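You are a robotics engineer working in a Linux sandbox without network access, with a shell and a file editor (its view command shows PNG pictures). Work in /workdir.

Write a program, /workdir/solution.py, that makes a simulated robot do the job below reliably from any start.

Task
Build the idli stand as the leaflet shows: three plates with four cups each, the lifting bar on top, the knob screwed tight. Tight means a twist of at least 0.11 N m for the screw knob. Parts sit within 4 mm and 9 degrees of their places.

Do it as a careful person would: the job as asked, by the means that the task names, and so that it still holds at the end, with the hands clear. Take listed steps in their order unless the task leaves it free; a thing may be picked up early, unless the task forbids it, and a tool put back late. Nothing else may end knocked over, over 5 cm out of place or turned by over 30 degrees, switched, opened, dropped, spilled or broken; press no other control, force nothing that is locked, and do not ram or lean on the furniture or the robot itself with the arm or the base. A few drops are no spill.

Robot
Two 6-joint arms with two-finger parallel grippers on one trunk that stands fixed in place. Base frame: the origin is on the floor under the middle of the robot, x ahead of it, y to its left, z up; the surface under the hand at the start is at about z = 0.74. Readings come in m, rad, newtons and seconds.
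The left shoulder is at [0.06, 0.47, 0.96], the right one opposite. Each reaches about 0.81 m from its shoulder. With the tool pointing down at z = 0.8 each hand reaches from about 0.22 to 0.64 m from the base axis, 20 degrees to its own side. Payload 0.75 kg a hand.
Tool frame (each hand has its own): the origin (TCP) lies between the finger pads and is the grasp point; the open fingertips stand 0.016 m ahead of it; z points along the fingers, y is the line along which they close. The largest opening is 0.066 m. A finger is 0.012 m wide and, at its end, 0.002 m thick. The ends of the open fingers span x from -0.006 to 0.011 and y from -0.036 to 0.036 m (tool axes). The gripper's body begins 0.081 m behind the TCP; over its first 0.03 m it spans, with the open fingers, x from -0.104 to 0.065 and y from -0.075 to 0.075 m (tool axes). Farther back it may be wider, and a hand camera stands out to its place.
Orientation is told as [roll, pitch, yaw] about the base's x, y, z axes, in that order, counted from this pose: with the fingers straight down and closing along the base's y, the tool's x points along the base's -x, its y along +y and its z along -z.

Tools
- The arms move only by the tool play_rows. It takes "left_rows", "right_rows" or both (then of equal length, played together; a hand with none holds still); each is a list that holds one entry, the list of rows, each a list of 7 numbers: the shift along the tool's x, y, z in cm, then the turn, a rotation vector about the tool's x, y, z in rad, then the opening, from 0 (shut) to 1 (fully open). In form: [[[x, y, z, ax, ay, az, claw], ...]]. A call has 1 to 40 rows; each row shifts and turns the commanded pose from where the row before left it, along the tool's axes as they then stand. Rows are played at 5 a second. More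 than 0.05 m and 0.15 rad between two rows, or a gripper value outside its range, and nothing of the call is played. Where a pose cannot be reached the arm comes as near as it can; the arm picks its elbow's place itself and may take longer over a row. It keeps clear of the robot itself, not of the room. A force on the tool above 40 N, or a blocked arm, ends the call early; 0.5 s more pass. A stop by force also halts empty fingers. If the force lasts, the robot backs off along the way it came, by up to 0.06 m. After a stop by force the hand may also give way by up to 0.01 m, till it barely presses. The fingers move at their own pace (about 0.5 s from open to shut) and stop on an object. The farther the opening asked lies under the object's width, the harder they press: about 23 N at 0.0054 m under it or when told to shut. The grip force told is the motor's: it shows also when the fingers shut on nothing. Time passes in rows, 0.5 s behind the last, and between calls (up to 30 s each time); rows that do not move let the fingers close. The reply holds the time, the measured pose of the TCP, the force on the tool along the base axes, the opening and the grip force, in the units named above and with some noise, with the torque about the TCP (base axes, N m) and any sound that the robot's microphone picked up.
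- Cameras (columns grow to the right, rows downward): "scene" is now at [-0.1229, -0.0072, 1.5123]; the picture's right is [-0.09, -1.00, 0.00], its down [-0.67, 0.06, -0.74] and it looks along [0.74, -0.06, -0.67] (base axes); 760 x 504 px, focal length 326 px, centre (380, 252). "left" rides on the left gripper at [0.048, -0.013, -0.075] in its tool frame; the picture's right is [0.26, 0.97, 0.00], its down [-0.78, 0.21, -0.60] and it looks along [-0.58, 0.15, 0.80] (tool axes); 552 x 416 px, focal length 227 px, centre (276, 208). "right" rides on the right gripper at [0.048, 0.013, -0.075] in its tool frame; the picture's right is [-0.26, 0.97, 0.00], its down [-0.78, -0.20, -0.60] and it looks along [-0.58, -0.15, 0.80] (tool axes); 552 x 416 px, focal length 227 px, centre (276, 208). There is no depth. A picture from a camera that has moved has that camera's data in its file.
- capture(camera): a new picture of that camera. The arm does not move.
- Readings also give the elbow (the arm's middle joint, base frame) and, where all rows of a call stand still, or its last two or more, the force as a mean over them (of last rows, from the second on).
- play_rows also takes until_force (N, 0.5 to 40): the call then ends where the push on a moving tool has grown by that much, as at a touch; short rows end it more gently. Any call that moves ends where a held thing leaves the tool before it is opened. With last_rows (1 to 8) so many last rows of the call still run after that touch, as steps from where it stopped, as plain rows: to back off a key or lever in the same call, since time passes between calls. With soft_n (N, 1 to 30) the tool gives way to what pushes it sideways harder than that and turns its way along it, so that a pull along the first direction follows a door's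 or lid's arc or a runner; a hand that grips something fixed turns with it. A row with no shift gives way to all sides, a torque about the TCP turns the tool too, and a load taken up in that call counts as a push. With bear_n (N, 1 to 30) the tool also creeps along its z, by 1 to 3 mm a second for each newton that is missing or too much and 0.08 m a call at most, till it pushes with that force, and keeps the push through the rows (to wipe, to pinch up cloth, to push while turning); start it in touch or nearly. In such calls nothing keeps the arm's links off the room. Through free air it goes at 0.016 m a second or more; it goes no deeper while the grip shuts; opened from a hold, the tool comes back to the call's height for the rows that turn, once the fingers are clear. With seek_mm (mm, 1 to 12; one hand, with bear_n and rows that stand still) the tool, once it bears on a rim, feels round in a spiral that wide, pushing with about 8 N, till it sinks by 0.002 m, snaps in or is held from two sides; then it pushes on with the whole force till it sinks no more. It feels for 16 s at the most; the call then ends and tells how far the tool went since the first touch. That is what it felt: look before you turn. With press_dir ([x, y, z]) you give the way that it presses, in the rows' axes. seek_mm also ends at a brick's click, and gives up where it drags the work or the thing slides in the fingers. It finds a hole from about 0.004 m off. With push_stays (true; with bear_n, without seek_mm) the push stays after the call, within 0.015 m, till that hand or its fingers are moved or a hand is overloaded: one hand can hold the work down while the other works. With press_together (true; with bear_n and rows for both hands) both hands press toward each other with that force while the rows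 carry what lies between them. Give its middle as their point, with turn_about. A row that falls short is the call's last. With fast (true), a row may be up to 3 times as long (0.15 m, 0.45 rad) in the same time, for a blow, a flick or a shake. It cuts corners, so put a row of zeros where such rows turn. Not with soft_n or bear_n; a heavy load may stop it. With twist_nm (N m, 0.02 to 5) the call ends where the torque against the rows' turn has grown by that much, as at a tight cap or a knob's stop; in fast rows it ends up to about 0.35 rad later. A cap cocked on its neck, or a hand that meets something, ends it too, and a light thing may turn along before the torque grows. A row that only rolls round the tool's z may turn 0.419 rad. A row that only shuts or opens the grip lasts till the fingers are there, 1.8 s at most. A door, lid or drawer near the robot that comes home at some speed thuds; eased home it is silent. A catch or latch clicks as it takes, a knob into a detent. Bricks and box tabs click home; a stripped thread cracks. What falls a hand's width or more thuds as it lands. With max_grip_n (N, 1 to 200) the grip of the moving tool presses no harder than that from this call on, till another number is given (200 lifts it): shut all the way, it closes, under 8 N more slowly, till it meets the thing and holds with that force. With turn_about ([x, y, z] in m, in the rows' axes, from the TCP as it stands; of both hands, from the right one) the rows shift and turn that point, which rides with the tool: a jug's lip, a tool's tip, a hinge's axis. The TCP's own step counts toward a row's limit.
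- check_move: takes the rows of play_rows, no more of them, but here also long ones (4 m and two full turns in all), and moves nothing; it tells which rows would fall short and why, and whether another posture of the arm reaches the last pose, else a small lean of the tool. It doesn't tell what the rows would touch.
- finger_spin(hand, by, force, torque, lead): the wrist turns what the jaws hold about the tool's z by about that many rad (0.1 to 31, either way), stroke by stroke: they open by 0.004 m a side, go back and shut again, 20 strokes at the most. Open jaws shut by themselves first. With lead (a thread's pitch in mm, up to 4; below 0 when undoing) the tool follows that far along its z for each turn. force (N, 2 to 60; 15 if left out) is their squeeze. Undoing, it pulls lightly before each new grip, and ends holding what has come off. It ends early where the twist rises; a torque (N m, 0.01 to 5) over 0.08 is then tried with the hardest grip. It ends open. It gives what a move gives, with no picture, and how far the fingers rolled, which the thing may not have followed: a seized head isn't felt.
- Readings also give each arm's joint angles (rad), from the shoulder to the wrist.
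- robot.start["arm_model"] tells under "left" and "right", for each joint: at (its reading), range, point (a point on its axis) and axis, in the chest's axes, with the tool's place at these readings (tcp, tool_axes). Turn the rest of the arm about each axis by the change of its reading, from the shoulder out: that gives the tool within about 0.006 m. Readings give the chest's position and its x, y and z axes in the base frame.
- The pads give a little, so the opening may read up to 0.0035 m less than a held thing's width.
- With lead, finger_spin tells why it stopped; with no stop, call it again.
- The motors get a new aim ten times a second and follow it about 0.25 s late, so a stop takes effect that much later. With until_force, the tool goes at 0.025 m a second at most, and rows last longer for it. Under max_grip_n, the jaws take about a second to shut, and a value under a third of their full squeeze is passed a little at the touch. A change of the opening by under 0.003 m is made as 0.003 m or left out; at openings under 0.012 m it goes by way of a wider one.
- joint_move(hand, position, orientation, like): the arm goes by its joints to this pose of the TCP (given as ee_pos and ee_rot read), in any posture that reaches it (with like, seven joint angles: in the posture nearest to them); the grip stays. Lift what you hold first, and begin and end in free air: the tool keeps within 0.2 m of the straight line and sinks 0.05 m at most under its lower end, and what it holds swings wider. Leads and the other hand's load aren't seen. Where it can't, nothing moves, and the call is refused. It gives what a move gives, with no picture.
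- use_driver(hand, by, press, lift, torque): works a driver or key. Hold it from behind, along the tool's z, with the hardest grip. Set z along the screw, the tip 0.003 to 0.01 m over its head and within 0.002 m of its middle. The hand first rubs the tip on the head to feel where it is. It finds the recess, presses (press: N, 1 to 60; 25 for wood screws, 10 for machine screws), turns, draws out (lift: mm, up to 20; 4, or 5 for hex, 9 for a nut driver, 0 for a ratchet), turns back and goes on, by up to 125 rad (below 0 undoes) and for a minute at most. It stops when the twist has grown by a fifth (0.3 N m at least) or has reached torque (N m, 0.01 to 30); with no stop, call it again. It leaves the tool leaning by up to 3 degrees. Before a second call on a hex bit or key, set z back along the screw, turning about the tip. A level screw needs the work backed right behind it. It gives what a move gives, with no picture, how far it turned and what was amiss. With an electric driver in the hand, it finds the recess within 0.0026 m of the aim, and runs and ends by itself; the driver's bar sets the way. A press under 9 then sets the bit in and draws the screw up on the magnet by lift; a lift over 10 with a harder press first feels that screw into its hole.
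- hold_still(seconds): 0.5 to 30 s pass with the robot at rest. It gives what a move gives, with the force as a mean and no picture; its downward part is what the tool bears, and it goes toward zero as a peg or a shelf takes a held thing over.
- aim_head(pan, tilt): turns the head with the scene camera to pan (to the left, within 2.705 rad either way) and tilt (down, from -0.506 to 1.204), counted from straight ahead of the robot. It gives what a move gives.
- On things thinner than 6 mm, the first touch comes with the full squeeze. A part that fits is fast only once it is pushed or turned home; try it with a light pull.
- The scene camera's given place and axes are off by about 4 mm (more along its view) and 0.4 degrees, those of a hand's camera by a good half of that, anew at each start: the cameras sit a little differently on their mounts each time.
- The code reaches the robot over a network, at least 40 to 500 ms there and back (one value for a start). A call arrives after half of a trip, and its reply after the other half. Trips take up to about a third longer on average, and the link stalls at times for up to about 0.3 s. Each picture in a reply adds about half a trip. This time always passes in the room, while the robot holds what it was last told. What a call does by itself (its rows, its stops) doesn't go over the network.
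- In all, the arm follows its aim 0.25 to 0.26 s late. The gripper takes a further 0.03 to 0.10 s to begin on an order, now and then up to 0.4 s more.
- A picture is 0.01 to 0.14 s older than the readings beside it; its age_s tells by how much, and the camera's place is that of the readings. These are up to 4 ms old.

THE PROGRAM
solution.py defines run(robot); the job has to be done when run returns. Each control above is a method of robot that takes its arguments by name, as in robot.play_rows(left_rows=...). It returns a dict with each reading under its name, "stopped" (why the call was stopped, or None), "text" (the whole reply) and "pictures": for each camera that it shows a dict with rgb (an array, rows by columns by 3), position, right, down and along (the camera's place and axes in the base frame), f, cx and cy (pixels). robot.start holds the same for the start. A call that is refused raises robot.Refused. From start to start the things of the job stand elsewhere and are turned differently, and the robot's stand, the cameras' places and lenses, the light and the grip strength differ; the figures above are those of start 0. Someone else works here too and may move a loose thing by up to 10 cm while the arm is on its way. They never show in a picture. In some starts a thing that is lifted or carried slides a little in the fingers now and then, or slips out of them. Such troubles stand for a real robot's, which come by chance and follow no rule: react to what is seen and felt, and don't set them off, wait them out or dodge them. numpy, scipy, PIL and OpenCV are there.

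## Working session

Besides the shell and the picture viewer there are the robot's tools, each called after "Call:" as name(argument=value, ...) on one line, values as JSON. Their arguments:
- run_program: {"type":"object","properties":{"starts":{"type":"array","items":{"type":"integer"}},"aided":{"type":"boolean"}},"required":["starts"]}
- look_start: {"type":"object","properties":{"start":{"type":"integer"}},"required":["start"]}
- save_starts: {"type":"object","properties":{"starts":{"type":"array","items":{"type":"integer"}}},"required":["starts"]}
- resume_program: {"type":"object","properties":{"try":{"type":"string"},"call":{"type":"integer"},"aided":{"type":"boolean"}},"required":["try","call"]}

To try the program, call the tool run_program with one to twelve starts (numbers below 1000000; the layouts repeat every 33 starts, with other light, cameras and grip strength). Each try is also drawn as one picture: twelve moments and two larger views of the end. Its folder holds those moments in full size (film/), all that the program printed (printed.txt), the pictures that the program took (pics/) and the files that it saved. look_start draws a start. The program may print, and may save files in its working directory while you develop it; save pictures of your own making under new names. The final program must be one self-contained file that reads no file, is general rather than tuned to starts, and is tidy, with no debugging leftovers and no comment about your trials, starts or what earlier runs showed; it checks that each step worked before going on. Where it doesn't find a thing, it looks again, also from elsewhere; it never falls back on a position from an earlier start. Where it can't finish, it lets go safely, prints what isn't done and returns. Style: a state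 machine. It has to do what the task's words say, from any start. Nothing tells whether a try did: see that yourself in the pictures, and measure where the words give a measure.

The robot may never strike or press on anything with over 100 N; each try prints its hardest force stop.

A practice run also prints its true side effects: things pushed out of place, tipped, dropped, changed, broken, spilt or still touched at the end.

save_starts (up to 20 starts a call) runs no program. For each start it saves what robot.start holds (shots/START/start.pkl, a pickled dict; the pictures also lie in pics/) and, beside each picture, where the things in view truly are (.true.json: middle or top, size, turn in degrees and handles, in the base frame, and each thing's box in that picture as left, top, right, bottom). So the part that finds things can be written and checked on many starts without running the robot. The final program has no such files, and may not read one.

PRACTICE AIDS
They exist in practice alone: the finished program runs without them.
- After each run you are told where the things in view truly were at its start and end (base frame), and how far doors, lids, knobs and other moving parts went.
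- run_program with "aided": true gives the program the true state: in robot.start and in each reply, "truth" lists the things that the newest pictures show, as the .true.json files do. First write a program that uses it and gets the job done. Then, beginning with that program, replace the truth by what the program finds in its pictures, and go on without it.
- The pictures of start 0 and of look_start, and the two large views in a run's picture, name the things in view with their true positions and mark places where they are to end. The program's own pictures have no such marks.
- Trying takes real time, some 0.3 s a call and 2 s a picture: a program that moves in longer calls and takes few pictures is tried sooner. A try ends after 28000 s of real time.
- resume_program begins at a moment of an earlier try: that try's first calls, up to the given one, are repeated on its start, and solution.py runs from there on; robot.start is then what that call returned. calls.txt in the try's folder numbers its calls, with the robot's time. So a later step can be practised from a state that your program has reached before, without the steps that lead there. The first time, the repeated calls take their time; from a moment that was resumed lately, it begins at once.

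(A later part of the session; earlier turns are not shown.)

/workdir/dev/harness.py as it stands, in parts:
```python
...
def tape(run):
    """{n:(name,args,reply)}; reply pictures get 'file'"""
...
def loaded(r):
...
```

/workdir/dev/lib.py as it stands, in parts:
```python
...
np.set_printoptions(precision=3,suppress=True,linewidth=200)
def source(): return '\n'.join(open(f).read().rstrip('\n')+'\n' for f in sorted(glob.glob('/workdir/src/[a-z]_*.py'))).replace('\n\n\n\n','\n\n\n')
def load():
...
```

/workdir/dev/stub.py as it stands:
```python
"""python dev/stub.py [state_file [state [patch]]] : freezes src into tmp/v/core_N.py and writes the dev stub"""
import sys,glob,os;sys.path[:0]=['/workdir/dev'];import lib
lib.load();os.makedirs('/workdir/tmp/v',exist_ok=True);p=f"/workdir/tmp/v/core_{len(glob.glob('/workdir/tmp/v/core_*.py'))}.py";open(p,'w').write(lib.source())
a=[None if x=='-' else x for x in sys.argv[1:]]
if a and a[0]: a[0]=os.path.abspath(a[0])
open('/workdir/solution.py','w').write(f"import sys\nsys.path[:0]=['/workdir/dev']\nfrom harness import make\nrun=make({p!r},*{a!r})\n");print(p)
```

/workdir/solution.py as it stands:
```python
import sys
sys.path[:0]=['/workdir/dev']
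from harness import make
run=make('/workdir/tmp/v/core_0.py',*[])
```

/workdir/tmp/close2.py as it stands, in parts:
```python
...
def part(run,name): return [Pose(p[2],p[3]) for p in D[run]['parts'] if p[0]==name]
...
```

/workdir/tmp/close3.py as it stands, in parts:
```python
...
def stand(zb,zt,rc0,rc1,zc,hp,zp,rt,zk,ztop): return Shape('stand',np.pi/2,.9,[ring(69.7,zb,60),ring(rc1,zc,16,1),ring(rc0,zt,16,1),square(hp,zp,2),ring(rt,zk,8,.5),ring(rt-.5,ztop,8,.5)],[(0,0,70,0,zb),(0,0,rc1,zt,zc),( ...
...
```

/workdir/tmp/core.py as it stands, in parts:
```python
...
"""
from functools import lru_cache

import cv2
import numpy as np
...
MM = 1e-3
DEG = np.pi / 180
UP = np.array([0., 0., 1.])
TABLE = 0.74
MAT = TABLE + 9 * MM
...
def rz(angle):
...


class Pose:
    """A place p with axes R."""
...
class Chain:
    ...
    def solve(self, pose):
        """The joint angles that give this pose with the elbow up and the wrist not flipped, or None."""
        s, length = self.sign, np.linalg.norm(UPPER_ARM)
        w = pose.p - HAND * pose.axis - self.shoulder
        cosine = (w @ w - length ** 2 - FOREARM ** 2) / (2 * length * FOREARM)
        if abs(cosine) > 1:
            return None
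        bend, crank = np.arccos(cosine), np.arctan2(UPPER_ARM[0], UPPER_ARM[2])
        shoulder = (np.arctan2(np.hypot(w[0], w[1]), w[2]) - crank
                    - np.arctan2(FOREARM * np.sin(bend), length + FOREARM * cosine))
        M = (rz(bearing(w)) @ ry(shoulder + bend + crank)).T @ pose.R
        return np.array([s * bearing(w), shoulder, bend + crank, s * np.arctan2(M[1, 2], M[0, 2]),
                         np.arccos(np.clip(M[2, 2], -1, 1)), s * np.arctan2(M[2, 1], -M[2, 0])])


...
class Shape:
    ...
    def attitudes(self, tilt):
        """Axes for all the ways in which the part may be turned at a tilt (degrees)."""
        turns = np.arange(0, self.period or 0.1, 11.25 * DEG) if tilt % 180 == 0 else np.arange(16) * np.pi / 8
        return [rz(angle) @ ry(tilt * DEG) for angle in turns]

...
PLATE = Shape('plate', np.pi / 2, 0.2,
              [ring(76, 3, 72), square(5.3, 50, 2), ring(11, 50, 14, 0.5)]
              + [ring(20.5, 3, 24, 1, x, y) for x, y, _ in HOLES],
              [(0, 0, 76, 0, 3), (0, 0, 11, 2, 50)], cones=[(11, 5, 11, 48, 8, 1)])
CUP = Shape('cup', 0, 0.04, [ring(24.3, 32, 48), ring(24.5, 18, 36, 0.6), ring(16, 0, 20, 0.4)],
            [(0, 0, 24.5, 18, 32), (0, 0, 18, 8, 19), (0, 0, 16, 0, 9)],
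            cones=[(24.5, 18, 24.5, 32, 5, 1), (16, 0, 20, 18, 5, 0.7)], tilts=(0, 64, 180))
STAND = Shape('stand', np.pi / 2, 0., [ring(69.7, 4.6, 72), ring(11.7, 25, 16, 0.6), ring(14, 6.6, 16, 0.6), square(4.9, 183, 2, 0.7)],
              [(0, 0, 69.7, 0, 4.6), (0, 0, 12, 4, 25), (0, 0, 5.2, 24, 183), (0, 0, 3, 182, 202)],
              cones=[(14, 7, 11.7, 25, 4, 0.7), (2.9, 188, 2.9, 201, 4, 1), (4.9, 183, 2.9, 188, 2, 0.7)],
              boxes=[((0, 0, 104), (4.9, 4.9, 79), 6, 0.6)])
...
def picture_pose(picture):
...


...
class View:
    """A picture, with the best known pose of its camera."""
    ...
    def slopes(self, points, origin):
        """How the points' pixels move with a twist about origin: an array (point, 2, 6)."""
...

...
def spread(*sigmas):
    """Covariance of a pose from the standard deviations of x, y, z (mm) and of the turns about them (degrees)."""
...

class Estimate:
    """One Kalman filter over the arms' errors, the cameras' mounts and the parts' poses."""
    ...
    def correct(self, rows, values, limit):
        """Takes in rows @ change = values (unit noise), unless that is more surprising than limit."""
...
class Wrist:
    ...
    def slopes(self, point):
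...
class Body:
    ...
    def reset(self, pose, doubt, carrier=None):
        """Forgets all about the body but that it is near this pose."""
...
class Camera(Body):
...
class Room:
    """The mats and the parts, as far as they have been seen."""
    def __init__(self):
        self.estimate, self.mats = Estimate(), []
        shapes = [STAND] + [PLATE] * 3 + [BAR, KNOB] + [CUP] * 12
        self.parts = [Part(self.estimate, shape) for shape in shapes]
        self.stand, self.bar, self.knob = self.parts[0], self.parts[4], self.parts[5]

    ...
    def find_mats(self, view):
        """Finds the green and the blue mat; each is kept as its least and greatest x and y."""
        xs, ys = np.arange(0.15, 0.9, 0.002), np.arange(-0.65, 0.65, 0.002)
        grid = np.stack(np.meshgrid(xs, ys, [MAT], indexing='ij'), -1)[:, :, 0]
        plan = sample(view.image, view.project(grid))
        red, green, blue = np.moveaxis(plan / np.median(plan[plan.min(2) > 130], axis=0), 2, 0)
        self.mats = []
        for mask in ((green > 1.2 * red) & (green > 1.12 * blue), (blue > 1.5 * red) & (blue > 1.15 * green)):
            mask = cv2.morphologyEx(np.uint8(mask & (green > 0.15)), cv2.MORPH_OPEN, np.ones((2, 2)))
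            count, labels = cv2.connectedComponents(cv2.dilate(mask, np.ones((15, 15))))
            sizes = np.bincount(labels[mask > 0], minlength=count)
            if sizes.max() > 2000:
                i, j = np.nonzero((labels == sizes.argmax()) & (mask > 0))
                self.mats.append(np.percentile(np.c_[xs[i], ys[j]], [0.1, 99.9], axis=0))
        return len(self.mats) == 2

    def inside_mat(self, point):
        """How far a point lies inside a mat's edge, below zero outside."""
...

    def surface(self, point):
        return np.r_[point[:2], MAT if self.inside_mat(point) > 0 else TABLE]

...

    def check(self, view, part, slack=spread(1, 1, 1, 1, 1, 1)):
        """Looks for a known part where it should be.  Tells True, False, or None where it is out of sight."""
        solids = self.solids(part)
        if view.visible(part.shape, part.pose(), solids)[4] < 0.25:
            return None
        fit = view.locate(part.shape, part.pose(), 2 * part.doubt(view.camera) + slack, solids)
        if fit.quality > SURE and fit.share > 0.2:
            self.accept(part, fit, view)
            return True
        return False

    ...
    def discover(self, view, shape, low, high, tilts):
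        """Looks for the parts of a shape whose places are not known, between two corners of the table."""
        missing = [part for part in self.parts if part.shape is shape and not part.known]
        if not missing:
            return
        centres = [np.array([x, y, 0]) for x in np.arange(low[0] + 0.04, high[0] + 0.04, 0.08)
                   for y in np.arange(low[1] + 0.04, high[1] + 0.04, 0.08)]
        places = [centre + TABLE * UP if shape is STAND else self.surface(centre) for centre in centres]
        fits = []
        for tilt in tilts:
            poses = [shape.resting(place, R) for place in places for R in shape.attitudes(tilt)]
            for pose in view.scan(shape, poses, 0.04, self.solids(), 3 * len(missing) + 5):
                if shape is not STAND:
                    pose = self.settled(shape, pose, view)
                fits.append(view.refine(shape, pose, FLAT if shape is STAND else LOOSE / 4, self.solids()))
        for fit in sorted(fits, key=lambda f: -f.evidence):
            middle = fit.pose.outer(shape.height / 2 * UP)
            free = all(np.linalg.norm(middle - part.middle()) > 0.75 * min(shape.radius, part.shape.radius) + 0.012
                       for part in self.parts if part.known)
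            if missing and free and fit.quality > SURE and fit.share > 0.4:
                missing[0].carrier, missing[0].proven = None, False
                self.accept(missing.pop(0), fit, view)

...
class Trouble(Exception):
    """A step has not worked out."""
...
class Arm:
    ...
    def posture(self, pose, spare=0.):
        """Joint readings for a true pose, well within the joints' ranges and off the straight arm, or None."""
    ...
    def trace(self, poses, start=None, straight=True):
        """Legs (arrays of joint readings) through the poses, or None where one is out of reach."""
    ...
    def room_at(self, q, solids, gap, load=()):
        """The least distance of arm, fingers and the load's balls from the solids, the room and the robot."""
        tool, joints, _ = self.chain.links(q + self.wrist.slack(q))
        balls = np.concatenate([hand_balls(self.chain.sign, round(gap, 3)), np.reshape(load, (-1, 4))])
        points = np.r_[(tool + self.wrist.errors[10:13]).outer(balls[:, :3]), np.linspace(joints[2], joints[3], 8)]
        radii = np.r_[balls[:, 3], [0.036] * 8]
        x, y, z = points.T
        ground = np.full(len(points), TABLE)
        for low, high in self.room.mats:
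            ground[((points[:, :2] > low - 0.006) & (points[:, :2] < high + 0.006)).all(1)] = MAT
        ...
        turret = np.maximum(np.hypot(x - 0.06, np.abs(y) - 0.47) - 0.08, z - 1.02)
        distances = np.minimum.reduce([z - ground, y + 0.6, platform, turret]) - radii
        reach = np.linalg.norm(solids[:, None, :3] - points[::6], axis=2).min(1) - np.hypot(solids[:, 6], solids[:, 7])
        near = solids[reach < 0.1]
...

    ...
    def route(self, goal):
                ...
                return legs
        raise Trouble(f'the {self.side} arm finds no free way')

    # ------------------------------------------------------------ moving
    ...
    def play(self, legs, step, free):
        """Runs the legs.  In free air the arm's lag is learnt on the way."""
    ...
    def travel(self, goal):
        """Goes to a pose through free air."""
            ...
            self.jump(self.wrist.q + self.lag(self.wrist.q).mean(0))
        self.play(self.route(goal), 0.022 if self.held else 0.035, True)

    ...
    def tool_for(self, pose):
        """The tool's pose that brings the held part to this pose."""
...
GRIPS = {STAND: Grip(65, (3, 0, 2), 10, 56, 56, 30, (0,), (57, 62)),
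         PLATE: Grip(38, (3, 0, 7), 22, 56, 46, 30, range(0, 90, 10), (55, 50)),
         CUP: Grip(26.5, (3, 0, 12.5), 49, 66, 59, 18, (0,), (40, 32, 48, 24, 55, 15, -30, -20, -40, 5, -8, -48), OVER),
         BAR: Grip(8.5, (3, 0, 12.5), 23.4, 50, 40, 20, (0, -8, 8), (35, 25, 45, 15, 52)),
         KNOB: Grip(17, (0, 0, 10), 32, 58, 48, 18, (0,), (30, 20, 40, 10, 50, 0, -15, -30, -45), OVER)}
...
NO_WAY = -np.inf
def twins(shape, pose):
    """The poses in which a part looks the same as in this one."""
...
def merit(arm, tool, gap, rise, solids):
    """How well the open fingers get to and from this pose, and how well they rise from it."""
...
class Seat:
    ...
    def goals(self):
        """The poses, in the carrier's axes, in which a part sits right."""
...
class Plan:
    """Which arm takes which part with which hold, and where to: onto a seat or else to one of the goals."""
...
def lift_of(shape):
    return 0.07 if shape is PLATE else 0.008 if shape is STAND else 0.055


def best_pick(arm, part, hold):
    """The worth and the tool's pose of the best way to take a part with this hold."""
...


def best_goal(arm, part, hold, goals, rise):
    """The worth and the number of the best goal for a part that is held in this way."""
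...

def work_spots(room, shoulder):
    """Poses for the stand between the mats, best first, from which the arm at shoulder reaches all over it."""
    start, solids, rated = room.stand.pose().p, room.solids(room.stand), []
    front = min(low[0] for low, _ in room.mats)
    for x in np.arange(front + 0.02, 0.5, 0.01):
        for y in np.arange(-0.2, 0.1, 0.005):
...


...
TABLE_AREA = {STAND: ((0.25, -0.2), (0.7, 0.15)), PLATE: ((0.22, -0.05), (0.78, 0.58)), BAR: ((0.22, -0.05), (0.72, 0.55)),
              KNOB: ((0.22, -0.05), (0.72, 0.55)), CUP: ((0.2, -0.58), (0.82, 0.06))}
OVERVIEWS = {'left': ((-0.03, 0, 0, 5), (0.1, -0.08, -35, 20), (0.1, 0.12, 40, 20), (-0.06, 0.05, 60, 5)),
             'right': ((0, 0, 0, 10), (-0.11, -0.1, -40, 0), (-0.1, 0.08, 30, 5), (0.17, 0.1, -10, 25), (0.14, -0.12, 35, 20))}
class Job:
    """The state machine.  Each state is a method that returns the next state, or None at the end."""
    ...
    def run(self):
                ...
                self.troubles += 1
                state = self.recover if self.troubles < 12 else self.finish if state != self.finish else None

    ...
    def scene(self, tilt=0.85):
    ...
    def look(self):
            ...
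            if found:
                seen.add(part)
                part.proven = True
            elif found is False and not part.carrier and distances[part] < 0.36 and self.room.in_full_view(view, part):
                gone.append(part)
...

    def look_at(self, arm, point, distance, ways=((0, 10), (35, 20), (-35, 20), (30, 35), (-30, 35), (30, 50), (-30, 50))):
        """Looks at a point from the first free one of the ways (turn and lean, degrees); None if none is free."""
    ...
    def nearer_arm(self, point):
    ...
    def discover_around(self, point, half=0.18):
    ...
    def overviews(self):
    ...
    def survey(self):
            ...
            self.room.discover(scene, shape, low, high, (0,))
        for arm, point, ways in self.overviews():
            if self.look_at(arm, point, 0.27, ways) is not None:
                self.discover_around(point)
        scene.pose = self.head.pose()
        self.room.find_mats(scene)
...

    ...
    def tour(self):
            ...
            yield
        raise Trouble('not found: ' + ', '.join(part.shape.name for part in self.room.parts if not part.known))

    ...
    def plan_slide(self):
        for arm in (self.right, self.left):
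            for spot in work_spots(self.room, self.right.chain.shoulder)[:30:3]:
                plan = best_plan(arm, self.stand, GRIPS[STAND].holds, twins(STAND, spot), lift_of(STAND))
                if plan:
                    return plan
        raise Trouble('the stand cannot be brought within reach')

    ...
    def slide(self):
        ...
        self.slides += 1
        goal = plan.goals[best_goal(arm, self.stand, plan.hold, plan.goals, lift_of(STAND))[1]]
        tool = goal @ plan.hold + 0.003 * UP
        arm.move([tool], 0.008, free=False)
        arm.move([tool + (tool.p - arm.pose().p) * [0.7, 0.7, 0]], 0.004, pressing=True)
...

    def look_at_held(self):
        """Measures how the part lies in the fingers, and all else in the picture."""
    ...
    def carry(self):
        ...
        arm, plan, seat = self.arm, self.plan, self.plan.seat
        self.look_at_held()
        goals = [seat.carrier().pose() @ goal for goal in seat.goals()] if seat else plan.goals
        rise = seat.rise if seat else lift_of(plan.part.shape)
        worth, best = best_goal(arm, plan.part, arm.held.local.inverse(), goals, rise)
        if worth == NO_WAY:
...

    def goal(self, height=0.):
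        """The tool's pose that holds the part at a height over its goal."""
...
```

View /workdir/tmp/a.png

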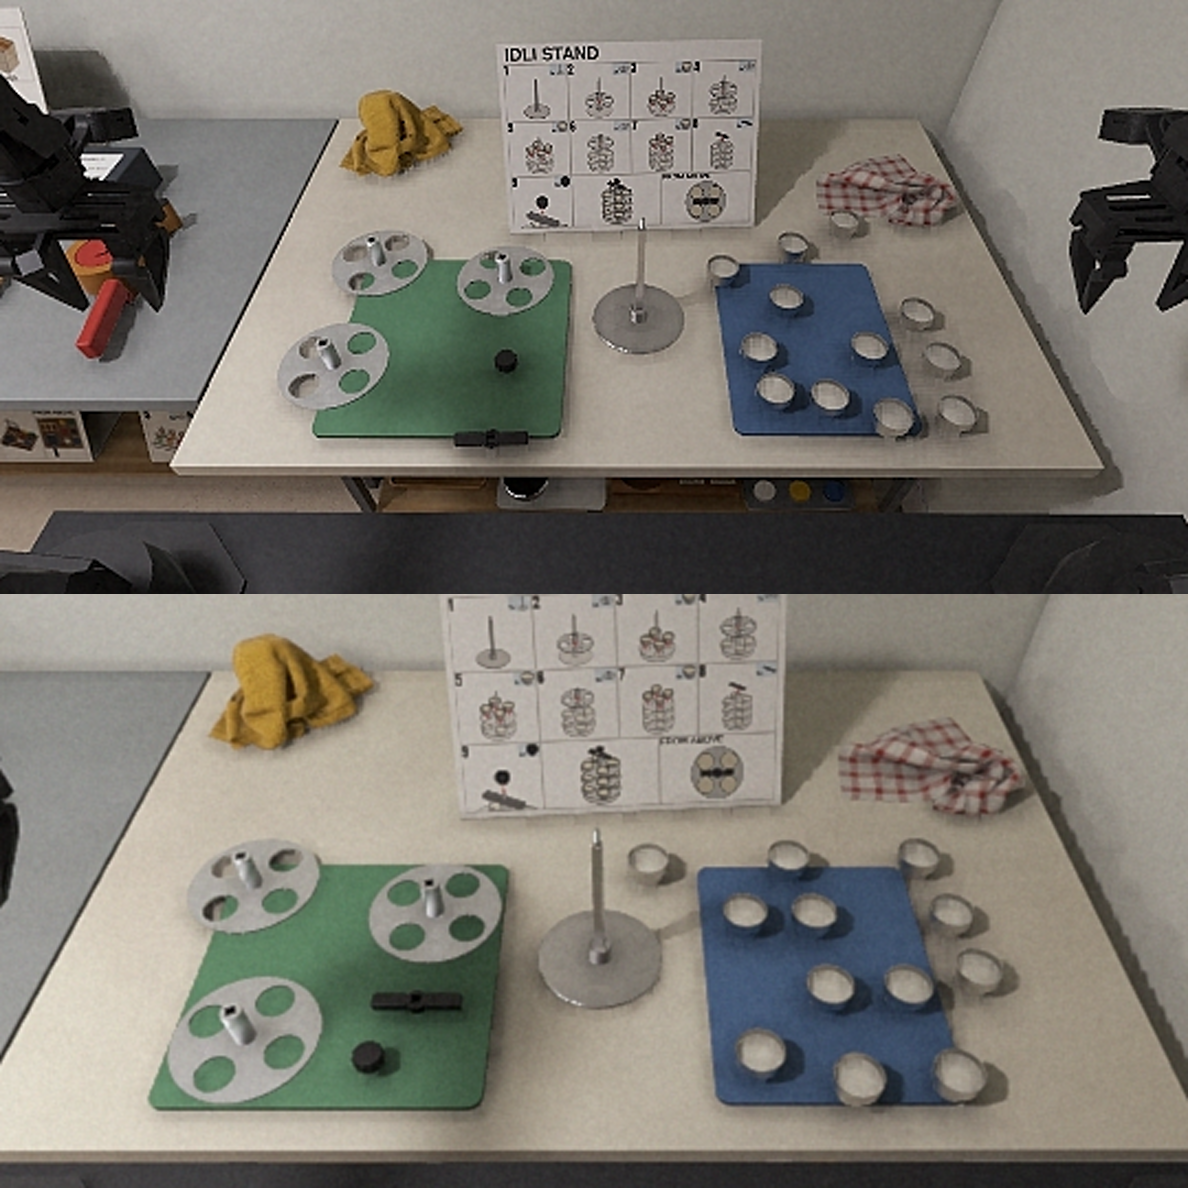

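```bash
cd /workdir; cat > dev/ed.py <<'E'
def sub(f,a,b):
    f=[x for x in __import__('glob').glob('/workdir/src/'+f+'_*.py')][0];s=open(f).read();assert s.count(a)==1,(f,s.count(a),a);open(f,'w').write(s.replace(a,b))
def block(f,start,end,new):
    """replaces from the text start up to (not including) the text end (None: end of file)"""
    f=[x for x in __import__('glob').glob('/workdir/src/'+f+'_*.py')][0];s=open(f).read();assert s.count(start)==1,(f,s.count(start),start);i=s.index(start);j=s.index(end,i+1) if end else len(s);open(f,'w').write(s[:i]+new+s[j:])
E
python - <<'E'
import sys;sys.path[:0]=['dev']
from ed import *
sub('b',"turns = np.arange(0, self.period or 0.1, 11.25 * DEG) if","turns = np.arange(16 if self.period else 1) * self.period / 16 if")
sub('b',"np.arange(16 if self.period else 1) * self.period / 16 if tilt % 180 == 0 else np.arange(16) * np.pi / 8","np.arange(0, self.period or 0.1, 7.5 * DEG) if tilt % 180 == 0 else np.arange(16) * np.pi / 8")
sub('e',"self.estimate, self.mats = Estimate(), []","self.estimate, self.mats, self.front, self.back = Estimate(), [], 0.2, 0.9")
sub('e',"        return len(self.mats) == 2\n","""        if len(self.mats) == 2:
            self.front, self.back = min(low[0] for low, _ in self.mats), max(high[0] for _, high in self.mats)
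        return len(self.mats) == 2
""")
sub('e',"    def check(self","""    def ground(self, part):
        \"\"\"Uses that a part which is seen to stand flat on a mat or the table does so exactly.\"\"\"
        pose = part.pose()
        miss = Pose(self.surface(pose.p), rz(pose.yaw)) - pose
        if abs(self.inside_mat(pose.p)) > 0.025 and abs(miss[2]) < 0.004 and pose.tilt < 4 * DEG:
            sigmas = np.array([0.3 * MM, 0.3 * DEG, 0.3 * DEG])
            self.estimate.correct(part.slopes(pose.p)[2:5] / sigmas[:, None], miss[2:5] / sigmas, 16)

    def check(self""")
sub('e',"for x in np.arange(low[0] + 0.04, high[0] + 0.04, 0.08)","for x in np.arange(max(low[0], self.front - 0.045) + 0.04, high[0] + 0.04, 0.08)")
sub('f',"distances = np.minimum.reduce([z - ground, y + 0.6, platform, turret]) - radii","""leaflet = np.maximum(self.room.back + 0.055 + 0.2 * (z - TABLE) - x, np.abs(y - self.room.gap_middle()) - 0.22)
        distances = np.minimum.reduce([z - ground, y + 0.6, platform, turret, leaflet]) - radii""")
sub('e',"    def surface(self","""    def gap_middle(self):
        return (self.mats[0][0, 1] + self.mats[1][1, 1]) / 2

    def surface(self""")
block('g',"def best_pick(","def work_spots(",'''def rated(arm, part, tools, gap, rise):
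    """Worth, posture and number of those of the tool's poses that will do."""
    solids = arm.room.solids(part)
    worths = [merit(arm, tool, gap, rise, solids) for tool in tools]
    return [(worth, arm.posture(tools[k]), k) for k, worth in enumerate(worths) if worth > NO_WAY]


def swing(a, b):
    """The cost of going from one posture to another with a part in the hand."""
    return 0.25 * np.abs(a - b)[3:].sum()


def best_plan(arm, part, holds, goals, rise, seat=None):
    """The best plan that brings a part to one of the goals, or None."""
    best, grip = None, GRIPS[part.shape]
    for hold, cost in sorted(holds, key=lambda item: item[1]):
        if best and best.worth > 3.6 - cost:
            break
        tools = [twin @ hold for twin in twins(part.shape, part.pose())]
        picks = rated(arm, part, tools, grip.wide, lift_of(part.shape))
        places = rated(arm, part, [goal @ hold for goal in goals], grip.narrow, rise) if picks else []
        for (first, a, k), (second, b, _) in product(picks, places):
            worth = first + second - cost - swing(a, b)
            if not best or worth > best.worth:
                best = Plan(arm, part, hold, tools[k], goals, seat, worth)
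    return best


def slide_plan(arm, stand, spot):
    """The best plan that draws the stand straight to a spot, its post's flats between the pads, or None."""
    best, grip, solids = None, GRIPS[STAND], arm.room.solids(stand)
    for (hold, cost), askew in product(grip.holds, (0, 12, -12, 22, -22)):
        tools = [twin @ Pose(R=rz(askew * DEG)) @ hold for twin in twins(STAND, stand.pose())]
        ends = [twin @ Pose(R=rz(turned * DEG)) @ hold for twin in twins(STAND, spot) for turned in (0, 7, -7)]
        for (first, a, k), (second, b, end) in product(rated(arm, stand, tools, grip.wide, 0.008),
                                                       rated(arm, stand, ends, grip.narrow, 0.008)):
            worth = first + second - cost - swing(a, b) - abs(askew) / 12 - 0.4 * (end % 3 > 0)
            legs = (not best or worth > best.worth) and arm.trace([ends[end]], a)
            if legs and min(arm.room_at(q, solids, grip.width) for q in legs[0]) > 0.006:
                best = Plan(arm, stand, hold, tools[k], [ends[end]], None, worth)
    return best


''')
sub('a',"from functools import lru_cache\n","from functools import lru_cache\nfrom itertools import product\n")
sub('g',"0.07 if shape is PLATE else 0.008 if shape is STAND else 0.055","0.07 if shape is PLATE else 0.055")
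sub('g',"    front = min(low[0] for low, _ in room.mats)\n    for x in np.arange(front + 0.02","    front = room.front\n    for x in np.arange(front + 0.02")
sub('g',"    front = min(low[0] for low, _ in room.mats)\n    spots = [room.surface(np.array([x, y])) for x in np.arange(front + radius","    spots = [room.surface(np.array([x, y])) for x in np.arange(room.front + radius")
block('h',"        for arm in (self.right, self.left):\n            for spot in work","        raise Trouble('the stand cannot","""        for spot in work_spots(self.room, self.right.chain.shoulder)[:30:3]:
            plans = [plan for plan in (slide_plan(arm, self.stand, spot) for arm in (self.right, self.left)) if plan]
            if plans:
                return max(plans, key=lambda plan: plan.worth)
""")
sub('h',"""        goal = plan.goals[best_goal(arm, self.stand, plan.hold, plan.goals, lift_of(STAND))[1]]
        tool = goal @ plan.hold + 0.003 * UP
""","""        tool = plan.goals[0] + 0.003 * UP
""")
block('h',"        worth, best = best_goal(","        self.look_at_held()\n        return self.set_down","""        options = rated(arm, plan.part, [arm.tool_for(goal) for goal in goals], GRIPS[plan.part.shape].narrow, rise)
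        for _, _, k in sorted(options, key=lambda item: swing(arm.wrist.q, item[1]) - item[0])[:3]:
            if arm.route(arm.tool_for(goals[k] + rise * UP)):
                break
        else:
            raise Trouble(f'the {plan.part.shape.name} cannot be placed as it is held')
        plan.goal = seat.goals()[k] if seat else goals[k]
        arm.travel(self.goal(rise))
""")
sub('f',"        raise Trouble(f'the {self.side} arm finds no free way')\n","        return None\n")
sub('f',"        self.play(self.route(goal), 0.022","""        legs = self.route(goal)
        if legs is None:
            raise Trouble(f'the {self.side} arm finds no free way')
        self.play(legs, 0.022""")
sub('h',"""                seen.add(part)
                part.proven = True
""","""                if not part.proven and not part.carrier:
                    self.room.ground(part)
                seen.add(part)
                part.proven = True
""")
sub('h',"(0.1, 0.12, 40, 20), (-0.06, 0.05, 60, 5)),","(0.1, 0.12, 40, 20), (-0.06, 0.05, 60, 5), (-0.14, -0.08, 20, 0)),")
block('h',"        for arm, point, ways in self.overviews():\n            if self.look_at(arm, point, 0.27, ways) is not None:\n                self.discover_around(point)\n            yield","        raise Trouble('not found","""        side = -1 if any(not part.known for part in self.room.parts if part.shape is CUP) else 1
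        for y, dx in product((0.25, 0.42, 0.08, -0.08, -0.25, -0.42), (0.03, 0.18, 0.33)):
            point = np.array([self.room.front + dx, side * y, MAT])
            if self.look_at(self.nearer_arm(point), point, 0.27) is not None:
                self.discover_around(point)
            yield
""")
sub('h',"state = self.recover if self.troubles < 12 else self.finish if state != self.finish else None","state = None if state == self.finish else self.recover if self.troubles < 12 else self.finish")
E
cat > tmp/slidechk.py <<'E'
import sys;sys.path[:0]=['/workdir/dev']
from lib import *
load()
from core import *
import json,time,harness as H
class Fake:
    Refused=Exception
def world(k):
    st=pickle.load(open(f'/workdir/shots/{k}/start.pkl','rb'));Fake.start=st;job=Job(Fake);room=job.room
    pic=st['pictures']['scene'];cam=Camera(room.estimate,picture_pose(pic),np.eye(6));room.find_mats(View(pic,cam))
    th=json.load(open(glob.glob(f'/workdir/shots/{k}/pics/*scene.true.json')[0]))['things']
    for t in th:
        sh={'idli stand':STAND,'idli plate':PLATE,'idli cup':CUP}.get(t['name'])
        if sh is None: continue
        p=[p for p in room.parts if p.shape is sh and not p.known][0];p.known=True;p.reset(Pose(np.array(t['centre'])-[0,0,sh.height/2],rz(t['yaw']*DEG)),np.eye(6))
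    return job
if __name__=='__main__':
  for k in range(0,32):
    job=world(k);t0=time.process_time()
    try: p=job.plan_slide();print(k,p.arm.side[0],'%.1f cpu %.1f'%(p.worth,time.process_time()-t0),end='; ')
    except Trouble as e: print(k,e)
  print()
  for run in('012_start10','012_start3'):
    T=H.tape(run);pic=H.loaded(T[5][2])['pictures']['scene'];room=Room();v=View(pic,Camera(room.estimate,picture_pose(pic),spread(5,5,7,.45,.45,.45)));room.find_mats(v)
    for sh,(lo,hi) in TABLE_AREA.items(): room.discover(v,sh,lo,hi,(0,))
    print([(p.shape.name,p.pose().p) for p in room.parts[4:6] if p.known])
E
python tmp/slidechk.py
```

```text
0 r 3.4 cpu 0.8; 1 l 3.6 cpu 0.5; 2 l 3.4 cpu 0.5; 3 l 3.6 cpu 0.4; 4 l 3.4 cpu 0.4; 5 r 3.6 cpu 0.4; 6 r 3.3 cpu 0.3; 7 r 3.2 cpu 0.5; 8 l 3.4 cpu 0.4; 9 r 3.4 cpu 0.3; 10 r 3.4 cpu 0.4; 11 l 3.5 cpu 0.4; 12 r 3.4 cpu 0.4; 13 r 3.4 cpu 0.4; 14 l 3.6 cpu 0.5; 15 l 3.5 cpu 0.3; 16 l 3.4 cpu 0.4; 17 r 3.6 cpu 0.4; 18 l 3.5 cpu 0.5; 19 r 3.4 cpu 0.4; 20 l 3.3 cpu 0.4; 21 r 3.6 cpu 0.4; 22 r 3.5 cpu 0.7; 23 r 3.4 cpu 0.5; 24 r 3.4 cpu 0.7; 25 r 3.5 cpu 0.5; 26 l 3.5 cpu 0.3; 27 l 2.5 cpu 0.3; 28 l 3.3 cpu 0.4; 29 r 3.4 cpu 0.4; 30 l 3.5 cpu 0.4; 31 l 3.5 cpu 0.4; 
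[('knob', array([0.432, 0.153, 0.749]))]
[('bar', array([0.391, 0.21 , 0.749])), ('knob', array([0.318, 0.246, 0.749]))]
```

```bash
cd /workdir; python dev/stub.py
```

```text
/workdir/tmp/v/core_1.py
```

Call:
run_program(starts=[3,10], aided=true)

```text
start 3: the program ran to its end; ended at 309 s after 107 calls; force stops 0; side effects: none; picture: runs/013_start3/film.png
truly, at the start (base frame, m): idli stand middle [0.461, 0.012, 0.841], turned -14.0 degrees; idli plate middle [0.566, 0.428, 0.774], turned 99.0 degrees; idli cup middle [0.317, -0.148, 0.765], turned -90.0 degrees; idli cup middle [0.289, -0.24, 0.765], turned 96.0 degrees; idli cup middle [0.294, -0.338, 0.765], turned 1.0 degrees; idli cup middle [0.426, -0.397, 0.756], turned 105.0 degrees; idli plate middle [0.523, 0.204, 0.774], turned -79.0 degrees; idli cup middle [0.397, -0.23, 0.765], turned -90.0 degrees; idli cup middle [0.397, -0.312, 0.765], turned -90.0 degrees; idli cup middle [0.499, -0.151, 0.765], turned -23.0 degrees; idli cup middle [0.498, -0.229, 0.765], turned 73.0 degrees; idli plate middle [0.351, 0.376, 0.774], turned -68.0 degrees; idli cup middle [0.507, -0.389, 0.756], turned 23.0 degrees; idli cup middle [0.589, -0.045, 0.756], turned -8.0 degrees; idli cup middle [0.586, -0.212, 0.765], turned -55.0 degrees; idli cup middle [0.598, -0.373, 0.756], turned -68.0 degrees
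truly, at the end (base frame, m): idli stand middle [0.337, -0.005, 0.841], turned -31.0 degrees; idli plate middle [0.566, 0.428, 0.774], turned 99.0 degrees; idli cup middle [0.327, 0.044, 0.768], turned -43.0 degrees; idli cup middle [0.289, -0.24, 0.765], turned 96.0 degrees; idli cup middle [0.294, -0.338, 0.765], turned 1.0 degrees; idli cup middle [0.426, -0.397, 0.756], turned 105.0 degrees; idli plate middle [0.337, -0.005, 0.791], turned -125.0 degrees; idli cup middle [0.397, -0.23, 0.765], turned -90.0 degrees; idli cup middle [0.397, -0.312, 0.765], turned -90.0 degrees; idli cup middle [0.384, 0.006, 0.768], turned 0.0 degrees; idli cup middle [0.498, -0.229, 0.765], turned 73.0 degrees; idli plate middle [0.351, 0.376, 0.774], turned -68.0 degrees; idli cup middle [0.507, -0.389, 0.756], turned 23.0 degrees; idli cup middle [0.589, -0.045, 0.756], turned -8.0 degrees; idli cup middle [0.586, -0.212, 0.765], turned -55.0 degrees; idli cup middle [0.598, -0.373, 0.756], turned -68.0 degrees
verify: the cup does not sit right
seated 2 tight False troubles 1

start 10: the program ran to its end; ended at 291 s after 102 calls; force stops 0; side effects: idli cup0 is still touched; picture: runs/013_start10/film.png
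truly, at the start (base frame, m): idli stand middle [0.532, -0.032, 0.841], turned -89.0 degrees; idli plate middle [0.645, 0.387, 0.774], turned -68.0 degrees; idli cup middle [0.377, -0.21, 0.765], turned 177.0 degrees; idli cup middle [0.367, -0.28, 0.765], turned -90.0 degrees; idli cup middle [0.45, -0.353, 0.765], turned 27.0 degrees; idli cup middle [0.447, -0.198, 0.765], turned -90.0 degrees; idli plate middle [0.607, 0.178, 0.774], turned 77.0 degrees; idli cup middle [0.543, -0.252, 0.765], turned 33.0 degrees; idli cup middle [0.349, -0.446, 0.756], turned -108.0 degrees; idli cup middle [0.337, -0.356, 0.765], turned 77.0 degrees; idli cup middle [0.525, -0.446, 0.756], turned -145.0 degrees; idli plate middle [0.437, 0.403, 0.774], turned -84.0 degrees; idli cup middle [0.439, -0.456, 0.756], turned -98.0 degrees; idli cup middle [0.607, -0.164, 0.765], turned 114.0 degrees; idli cup middle [0.671, -0.286, 0.756], turned -127.0 degrees; idli cup middle [0.731, -0.384, 0.756], turned -143.0 degrees
truly, at the end (base frame, m): idli stand middle [0.377, -0.06, 0.841], turned -122.0 degrees; idli plate middle [0.645, 0.387, 0.774], turned -68.0 degrees; idli cup middle [0.263, -0.45, 1.06], turned 40.0 degrees; idli cup middle [0.367, -0.28, 0.765], turned -90.0 degrees; idli cup middle [0.45, -0.353, 0.765], turned 27.0 degrees; idli cup middle [0.447, -0.198, 0.765], turned -90.0 degrees; idli plate middle [0.378, -0.06, 0.791], turned 60.0 degrees; idli cup middle [0.543, -0.252, 0.765], turned 33.0 degrees; idli cup middle [0.349, -0.446, 0.756], turned -108.0 degrees; idli cup middle [0.337, -0.356, 0.765], turned 77.0 degrees; idli cup middle [0.525, -0.446, 0.756], turned -145.0 degrees; idli plate middle [0.437, 0.403, 0.774], turned -84.0 degrees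; idli cup middle [0.439, -0.456, 0.756], turned -98.0 degrees; idli cup middle [0.607, -0.164, 0.765], turned 114.0 degrees; idli cup middle [0.671, -0.286, 0.756], turned -127.0 degrees; idli cup middle [0.731, -0.384, 0.756], turned -143.0 degrees
carry: the cup cannot be placed as it is held
seated 1 tight False troubles 1
```

```bash
cd /workdir; awk '$1>=26' runs/013_start3/log.txt | cut -c1-170 | tail -n +3
```

```text
  26     60 choose -> fetch cpu 0.7 S0 at [0.457 0.018 0.74 ] tilt 0 left lean 57 worth 3.6 seat None
  27     66       move r 0.035 miss [-0.5 -0.5  0.7] [0.1 0.2 0.2] F [ 3.5 -0.3  1.6]
  28     71       move l 0.035 miss [ 0.6 -0.2  2. ] [-0.2 -0.3  0.2] F [-4.   3.1  1.8]
  29     71    look l S0:75/2.9 C13:81 C10:67/1.3 C7:58/3.8 c8?:44/4.0 c17?:47/2.4 C9:58/4.6
  30     76       move l 0.008 miss [ 0.1 -0.9  1.1] [-0.2  0.1  0. ] F [-3.7  3.7  2. ]
  31     78 fetch -> slide cpu 0.4 gap 10.0 F [-3.  5.  4.]
  32     83       move l 0.008 miss [ 2.3  5.4 -7.9] [0.8 0.3 0.9] F [ 3.7 -1.3 -7. ]
  33     85       move l 0.004 miss [-2.3 -0.  -2.6] [ 0.4  0.1 -0.1] F [-5.2  5.6  0.6]
  35     89       move l 0.012 miss [ 0.3 -0.5  1.1] [-0.2  0.2  0.7] F [ 4.6 -4.3 -3.7]
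  36     89    look l S0:74/11.6 C7:65/1.9 C10:78 C9:52 C8:63/1.8 C6:63/1.2
  37     96       move l 0.035 miss [0.2 1.6 1.7] [ 0.3  0.  -0.1] F [ 3.5 -1.4  1.6]
  38    101       move r 0.035 miss [0.  0.8 1.4] [0.2 0.2 0.2] F [-3.2 -3.5  0.2]
  39    101    look r S0:75/4.1 B4:63/2.4
  40    109       move r 0.035 miss [-1.1  0.1 -0.2] [0.  0.  0.3] F [ 0.5  4.8 -1.3]
  41    109    look r S0:73/2.5 B4:76/1.9 C9:72/3.2 C10:79/1.8 C8:74 K5:77/1.3
  42    116       move r 0.035 miss [-0.4 -1.1 -0.1] [-0.3  0.2 -0. ] F [3.5 0.9 0.8]
  43    120       move l 0.035 miss [ 0.8 -0.4  1.6] [ 0.2 -0.3 -0.2] F [-0.4  4.1  0.1]
  44    120    look l S0:81 P2:89 B4:75 C7:80/1.9 C9:69/1.3 C10:75
  45    129       move l 0.035 miss [-0.2  0.4 -0.2] [ 0.1  0.2 -0. ] F [-3.7  3.2  0.1]
  46    129    look l S0:74 C7:67 C13:78/2.3 C10:70
  46    129 slide -> choose cpu 1.4 gap 56.0 F [-3.7  3.2  0.1] stand [0.335 0.002 0.74 ] -119.2
  46    129 choose -> fetch cpu 0.2 P2 at [0.519 0.209 0.749] tilt 0 left lean 55 worth 3.6 seat 0
  47    134       move l 0.035 miss [0.2 0.8 1.1] [0.  0.1 0.1] F [-5.6 -0.3  1.3]
  48    134    look l P2:89/2.2 B4:79 S0:69 C13:53
  49    138       move l 0.008 miss [1.  0.7 0.5] [-0.1 -0.3  0.2] F [-5.   2.6  2.5]
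  51    143       move l 0.012 miss [ 2.  -3.7  3.8] [-1.3  0.5  0.7] F [ 1.6 -0.1 -4.4]
  51    143 fetch -> carry cpu 0.2 gap 21.2 F [ 1.6 -0.1 -4.4]
  52    143    look l P2:71 S0:81
  53    151       move l 0.022 miss [-1.9 -2.1  5. ] [-0.8  1.2 -0. ] F [1.5 0.3 0.4]
  54    151    look l P2:79
  54    151 carry -> thread cpu 0.6 gap 21.2 F [1.5 0.3 0.4]
  55    154       move l 0.004 miss [-1.7 -2.1  3.9] [-0.9  1.2  0.3] F [-0.1  0.   0.9]
  56    156       move l 0.004 miss [-1.  -1.9  2.7] [-0.9  0.5  0.1] F [-0.7  0.7  0.3]
  57    158       move l 0.004 miss [-0.1 -0.8  1.6] [-0.4  0.1 -0.2] F [-6.7  5.2 -2.6]
  58    159       move l 0.004 miss [ 0.1 -0.6  1.2] [-0.1  0.2  0.1] F [ 5.1 -4.2 -2.5]
  59    161       move l 0.004 miss [-0.2 -0.4  1.3] [-0.   0.2  0.1] F [ 6.9 -5.8 -1.8]
  60    163       move l 0.004 miss [-0.7  0.2 -0.7] [-0.1 -0.1 -0.3] F [ 1.6 -1.3 -0.1]
  61    166       move l 0.004 miss [-2.  -2.1 10.2] [-1.2  1.5  0.6] F [1.7 2.1 6.2]
  62    168       move l 0.004 miss [-3.3 -3.1 10.1] [-1.4  1.3  0.1] F [ 3.8 -3.7  0.8]
  63    171       move l 0.004 miss [-4.3 -2.4  8.4] [-0.9  0.  -0.4] F [-7.4  5.7  3.7]
  64    175       move l 0.004 miss [-2.2 -2.5  8.2] [-1.2  0.8  0.1] F [ 4.8 -2.7 -0.7]
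  65    180       move l 0.004 miss [-0.5 -0.5  0.7] [ 0.3 -0.1  0.3] F [-7.5  5.3 -2.1]
  65    180 thread -> lower cpu 0.1 gap 21.2 F [-7.5  5.3 -2.1]
  66    185       move l 0.007 miss [-0.5 -1.1  3.5] [-0.6  1.   0.6] F [-8.   7.9  1.4]
  67    187       move l 0.004 miss [-0.5 -1.3  7.1] [-0.6  0.8  0.4] F [-4.1  5.2  9.4]
  68    189       move l 0.004 miss [-0.5 -1.6 13.9] [-0.5  0.4  0.1] F [-12.   13.7  12.5]
  70    194       move l 0.008 miss [ 3.2  4.1 -2.4] [ 1.1 -1.6 -0.5] F [-0.6  1.1 -1.5]
  70    194 lower -> verify cpu 0.1 
  71    194    look l S0:67/4.4 P2:79/10.2 C7:63/2.1 C9:59/4.5 C6:59/2.8 C11:63/1.3
  71    194 verify -> choose cpu 0.3 miss 2.1mm 3.9deg
  71    194 choose -> fetch cpu 0.3 C7 at [ 0.312 -0.144  0.75 ] tilt 1 right lean 32 worth 3.3 seat 4
  72    202       move l 0.035 miss [ 2.6  6.5 -0.1] [ 1.6 -0.2 -0.1] F [ 3.8 -1.8  1.6]
  73    207       move r 0.035 miss [-0.3  0.6  1.7] [ 0.3 -0.3 -0. ] F [-2.7 -5.4  1.4]
  74    207    look r C7:90/1.3 C6:77 C9:73 C11:59/2.1 C8:71 C14:70/1.9
  75    212       move r 0.008 miss [ 0.6  0.4 -0.1] [-0.  -0.4 -0. ] F [-0.5  1.4  0.6]
  77    217       move r 0.012 miss [1.8 0.4 0.2] [0.1 0.  0.3] F [-0.1  0.  -3.7]
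  77    217 fetch -> carry cpu 0.3 gap 47.2 F [-0.1  0.  -3.7]
  78    217    look r C7:83/5.0 C6:71/1.4 C10:75 c11?:43/3.3 C14:74 C16:67
  81    246       move r 0.022 miss [ 0.4  0.  -0.7] [-0.1 -0.3  0.2] F [ 2.2 10.  -3. ]
  82    246    look r P2:83/1.5 C7:79 B4:82 C9:69 c13?:40/1.7
  82    246 carry -> lower cpu 4.7 gap 47.2 F [ 2.2 10.  -3. ]
  83    249       move r 0.008 miss [-0.2  0.2  0.7] [-0.   0.2  0.5] F [0.9 0.8 0.2]
  84    251       move r 0.007 miss [ 0.2 -0.3 -0.4] [-0.3 -0.3  0.1] F [-1.4 -6.4  1.1]
  86    256       move r 0.008 miss [-0.   0.4  0.6] [-0.  -0.3 -0. ] F [ 0.3 -0.5 -3. ]
  86    256 lower -> verify cpu 0.0 
  87    256    look r S0:90/1.7 P2:82 B4:80/1.3 C7:80/1.3 C9:67 c13?:50/3.4
  87    256 verify -> choose cpu 0.2 miss 0.4mm 1.2deg
  87    256 choose -> search cpu 0.0 
  88    265       move r 0.035 miss [1.3 0.4 0.5] [0.2 0.4 0.1] F [0.5 0.1 2.3]
  89    265    look r C14:94/1.6 c11?:33/11.9 C16:83/1.2 C8:79 C15:81 C10:73/2.3
  89    265 search -> choose cpu 1.5 
  89    265 choose -> search cpu 0.0 
  90    269       move r 0.035 miss [1.4 0.2 1.4] [ 0.1 -0.  -0. ] F [ 5.4  0.7 -1.4]
  91    269    look r C14:87 C16:85 C9:89 C8:75 C15:78 C10:76
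  91    269 search -> choose cpu 2.0 
  91    269 choose -> search cpu 0.0 
  92    273       move r 0.035 miss [0.2 0.5 1.9] [-0.1 -0.1 -0. ] F [ 4.1  1.3 -1.6]
  93    273    look r C11:94/1.8 C14:83 C9:86/2.7 C8:78 C15:71 C17:72
  93    273 search -> choose cpu 0.2 
  93    273 choose -> fetch cpu 0.1 C10 at [ 0.495 -0.147  0.749] tilt 0 right lean 40 worth 3.9 seat 3
  94    280       move r 0.035 miss [0.9 1.7 0.4] [ 0.2  0.3 -0.5] F [-6.8 -2.1  0.7]
  95    280    look r C17:93/2.4 C10:85/1.2 C13:65
  96    284       move r 0.008 miss [1.  0.8 1.1] [ 0.2  0.  -0.2] F [-3.3 -1.7  2.3]
  98    289       move r 0.012 miss [-0.4  1.8 -0.1] [ 0.3  0.5 -0.5] F [-0.1 -0.7 -3.5]
  98    289 fetch -> carry cpu 0.2 gap 48.0 F [-0.1 -0.7 -3.5]
  99    289    look r P2:93 C10:87/1.2 C13:79
 100    293       move r 0.022 miss [-0.5 -1.2 -1.5] [ 0.1  0.2 -0.3] F [-5.5 -5.1  0.8]
 101    293    look r P2:91/1.2 C10:75 K5:76/1.3
 101    293 carry -> lower cpu 0.4 gap 48.0 F [-5.5 -5.1  0.8]
 102    296       move r 0.008 miss [ 0.5 -0.3 -0.4] [ 0.3  0.3 -0.1] F [-5.4 -4.9  1.1]
 103    298       move r 0.007 miss [-0.2  2.1  2.4] [ 0.5  0.2 -0. ] F [-4.5 -5.7  2.2]
 105    303       move r 0.008 miss [1.4 0.  1. ] [-0.2 -0.1  0.4] F [ 1.2  1.1 -2.9]
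 105    303 lower -> verify cpu 0.0 
 106    303    look r P2:88 C10:92/2.3 C7:79/2.0 K5:63
 106    303 verify RAISED Trouble('the cup does not sit right')
 106    303 recover -> finish cpu 0.0 
 107    309       move r 0.035 miss [1.1 0.  0.4] [-0.1 -0.7  0.5] F [3.6 0.8 1.3]
 107    309 finish -> None cpu 0.1 
```

```bash
cd /workdir; awk '$1>=26' runs/013_start10/log.txt | cut -c1-170 | grep -v "move . 0.035" | tail -n +3
```

```text
  26     67 choose -> search cpu 0.0 
  29     75    look l B4:56/1.8 S0:69 K5:75
  29     75 search -> choose cpu 0.3 
  29     75 choose -> search cpu 0.0 
  29     75 search -> choose cpu 0.0 
  29     75 choose -> search cpu 0.0 
  29     75 search -> choose cpu 0.0 
  29     75 choose -> search cpu 0.0 
  32     80 search -> choose cpu 4.2 
  32     80 choose -> search cpu 0.0 
  34     89    look l P1:88 P3:89 c17?:23/2.8
  34     89 search -> choose cpu 1.4 
  34     89 choose -> search cpu 0.0 
  37     98    look r S0:69/1.3 C9:94/3.5 C7:93/1.4 C6:85/5.7 C16:88/2.0 C10:79/7.5 C8:71 C15:82/4.9 C12:67 C11:83
  37     98 search -> choose cpu 1.8 
  37     98 choose -> search cpu 0.0 
  39    103    look r C8:97/1.4 C17:56/25.6 C12:94/1.4 C14:79/4.8
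  39    103 search -> choose cpu 0.2 
  39    103 choose -> fetch cpu 0.6 S0 at [ 0.532 -0.034  0.74 ] tilt 0 right lean 57 worth 3.4 seat None
  41    112    look r S0:85/3.7 P1:85/3.6 c17?:24/8.5 C14:69/3.2 C12:69/6.2 C13:60/4.7
  42    118       move r 0.008 miss [ 0.1 -0.9  0.2] [-0.2  0.1 -0.3] F [-4.6 -5.5  1.2]
  43    119 fetch -> slide cpu 1.3 gap 9.7 F [-5.8 -5.7  1.8]
  44    124       move r 0.008 miss [ 2.8 -3.5 -4.6] [-0.2  0.1 -0.4] F [-0.2 -8.6 -0.3]
  45    126       move r 0.004 miss [-1.  -2.7 -4.8] [ 0.   0.3 -0.3] F [-2.5 -8.9  1. ]
  47    131       move r 0.012 miss [0.3 0.2 2. ] [ 0.1 -0.5 -0. ] F [-0.1 -2.  -2. ]
  48    131    look r S0:82/4.8 C6:74/3.0 C8:73 C7:59 C14:51/1.5 C12:62/1.8 C9:51
  51    147    look r S0:75/2.0 K5:71/2.4
  53    155    look r S0:74 C6:96/2.8 C8:84 C12:71/7.9 K5:73/2.2
  56    166    look l S0:75/2.1 C6:80/2.4 C8:78 C7:78/2.0 K5:68/2.2
  58    174    look l S0:66/1.3 C8:71 C6:63 C14:69
  58    174 slide -> choose cpu 1.4 gap 66.0 F [-4.4  3.9 -0.1] stand [ 0.384 -0.056  0.74 ] -39.2
  58    174 choose -> search cpu 0.0 
  61    182    look r C8:98/4.1 C12:91/2.4 C14:75 C11:70
  61    182 search -> choose cpu 1.6 
  61    182 choose -> search cpu 0.0 
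  63    186    look r S0:75/1.5 C8:97/3.1 C17:58/5.6 C12:91 C14:76
  63    186 search -> choose cpu 0.2 
  63    186 choose -> fetch cpu 0.0 P1 at [0.609 0.176 0.749] tilt 0 left lean 55 worth 3.8 seat 0
  66    196    look l P1:89 K5:73/2.5
  67    201       move l 0.008 miss [ 1.  -0.9  0.3] [0.1 0.  0.2] F [-8.3  2.7  2. ]
  69    205       move l 0.012 miss [ 0.8 -3.4  3.6] [-1.6  0.6  0.7] F [ 1.1  0.4 -5. ]
  69    205 fetch -> carry cpu 0.2 gap 20.9 F [ 1.1  0.4 -5. ]
  70    205    look l P1:71 S0:74
  71    213       move l 0.022 miss [-2.  -2.5  6.8] [-1.5  1.   0.4] F [ 1.8 -0.3  0.8]
  72    213    look l P1:79
  72    213 carry -> thread cpu 0.6 gap 20.9 F [ 1.8 -0.3  0.8]
  73    216       move l 0.004 miss [-1.7 -2.5  3.3] [-1.1  1.2  0.2] F [-2.9  2.4 -1.2]
  74    218       move l 0.004 miss [-1.2 -2.2  2.6] [-0.8  0.7  0.2] F [ 6.8 -5.8 -0.4]
  75    220       move l 0.004 miss [-1.1 -1.1  3. ] [-0.5  0.6  0.2] F [-0.1 -0.2 -4. ]
  76    221       move l 0.004 miss [-0.6 -0.6  1.9] [-0.2  0.3  0.1] F [-5.6  4.4 -1.8]
  77    223       move l 0.004 miss [-0.3 -0.1 -1.3] [ 0.  -0.1 -0.2] F [-5.1  3.8 -1.9]
  78    225       move l 0.004 miss [-0.1 -1.9  9.1] [-1.2  0.9  0.1] F [ 2.3 -0.3  2.4]
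  79    227       move l 0.006 miss [0.5 0.5 0.2] [-0.1  0.2  0. ] F [ 3.1 -2.5 -3. ]
  80    227    look l P1:80
  81    230       move l 0.004 miss [-2.5 -2.5  6.5] [-0.9  1.2  0.3] F [-5.4  4.9 -1.2]
  82    232       move l 0.004 miss [-0.2  0.  -0.6] [-0.2 -0.  -0.2] F [-2.4  1.6  0.3]
  83    234       move l 0.004 miss [-0.8 -1.4  5.8] [-1.1  0.7 -0.1] F [ 1.  -1.8 -0.1]
  84    236       move l 0.004 miss [ 0.1 -1.7  8.8] [-1.2  0.9  0.1] F [2.1 0.8 3.7]
  85    239       move l 0.004 miss [-0.  -1.3  3.2] [-0.8  1.   0.4] F [ 7.6 -4.7 -1.6]
  85    239 thread -> lower cpu 0.2 gap 20.7 F [ 7.6 -4.7 -1.6]
  86    244       move l 0.007 miss [-4.4 -3.9  3.9] [-0.9  0.9 -0.2] F [-9.   5.3  2.1]
  87    246       move l 0.004 miss [-4.5 -4.   6. ] [-0.6  0.6 -0.2] F [-8.1  7.   4.2]
  89    252       move l 0.008 miss [ 1.3  2.3 -3.9] [ 0.9 -1.3 -0.7] F [ 5.8 -5.3 -2.3]
  89    252 lower -> verify cpu 0.1 
  90    252    look l S0:67/3.9 P1:76/7.4 c17?:14/12.8 C8:74/6.2 C6:61/2.0 C12:62 C7:60/3.9
  90    252 verify -> choose cpu 1.8 miss 1.9mm 4.0deg
  90    252 choose -> search cpu 0.0 
  93    263    look r P1:92 C8:95/2.1 C10:93 C12:91/1.4 C14:72 C11:80
  93    263 search -> choose cpu 2.1 
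  93    263 choose -> search cpu 0.0 
  95    268    look r C8:97 C17:57/11.1 C12:94 C14:80 C13:89
  95    268 search -> choose cpu 0.2 
  95    268 choose -> fetch cpu 0.1 C6 at [ 0.377 -0.211  0.749] tilt 1 right lean 40 worth 3.6 seat 2
  97    275    look r P1:92 S0:86 C8:93/1.6 C7:92 C6:84
  98    279       move r 0.008 miss [ 0.8  0.2 -0.1] [-0.  -0.2 -0.3] F [ 2.2 -1.   2. ]
 100    284       move r 0.012 miss [1.  2.2 1.3] [ 0.2 -0.1 -0.2] F [ 0.9  1.3 -2.7]
 100    284 fetch -> carry cpu 0.3 gap 47.4 F [ 0.9  1.3 -2.7]
 101    284    look r P1:90 C6:86 C8:97/3.4
 101    284 carry RAISED Trouble('the cup cannot be placed as it is held')
 101    284 recover -> finish cpu 0.0 
 102    291       move r 0.022 miss [ 0.7  0.1 -0.4] [0.  0.3 0.4] F [ 0.2 -0.4 -4.1]
 102    291 finish -> None cpu 0.1 
```

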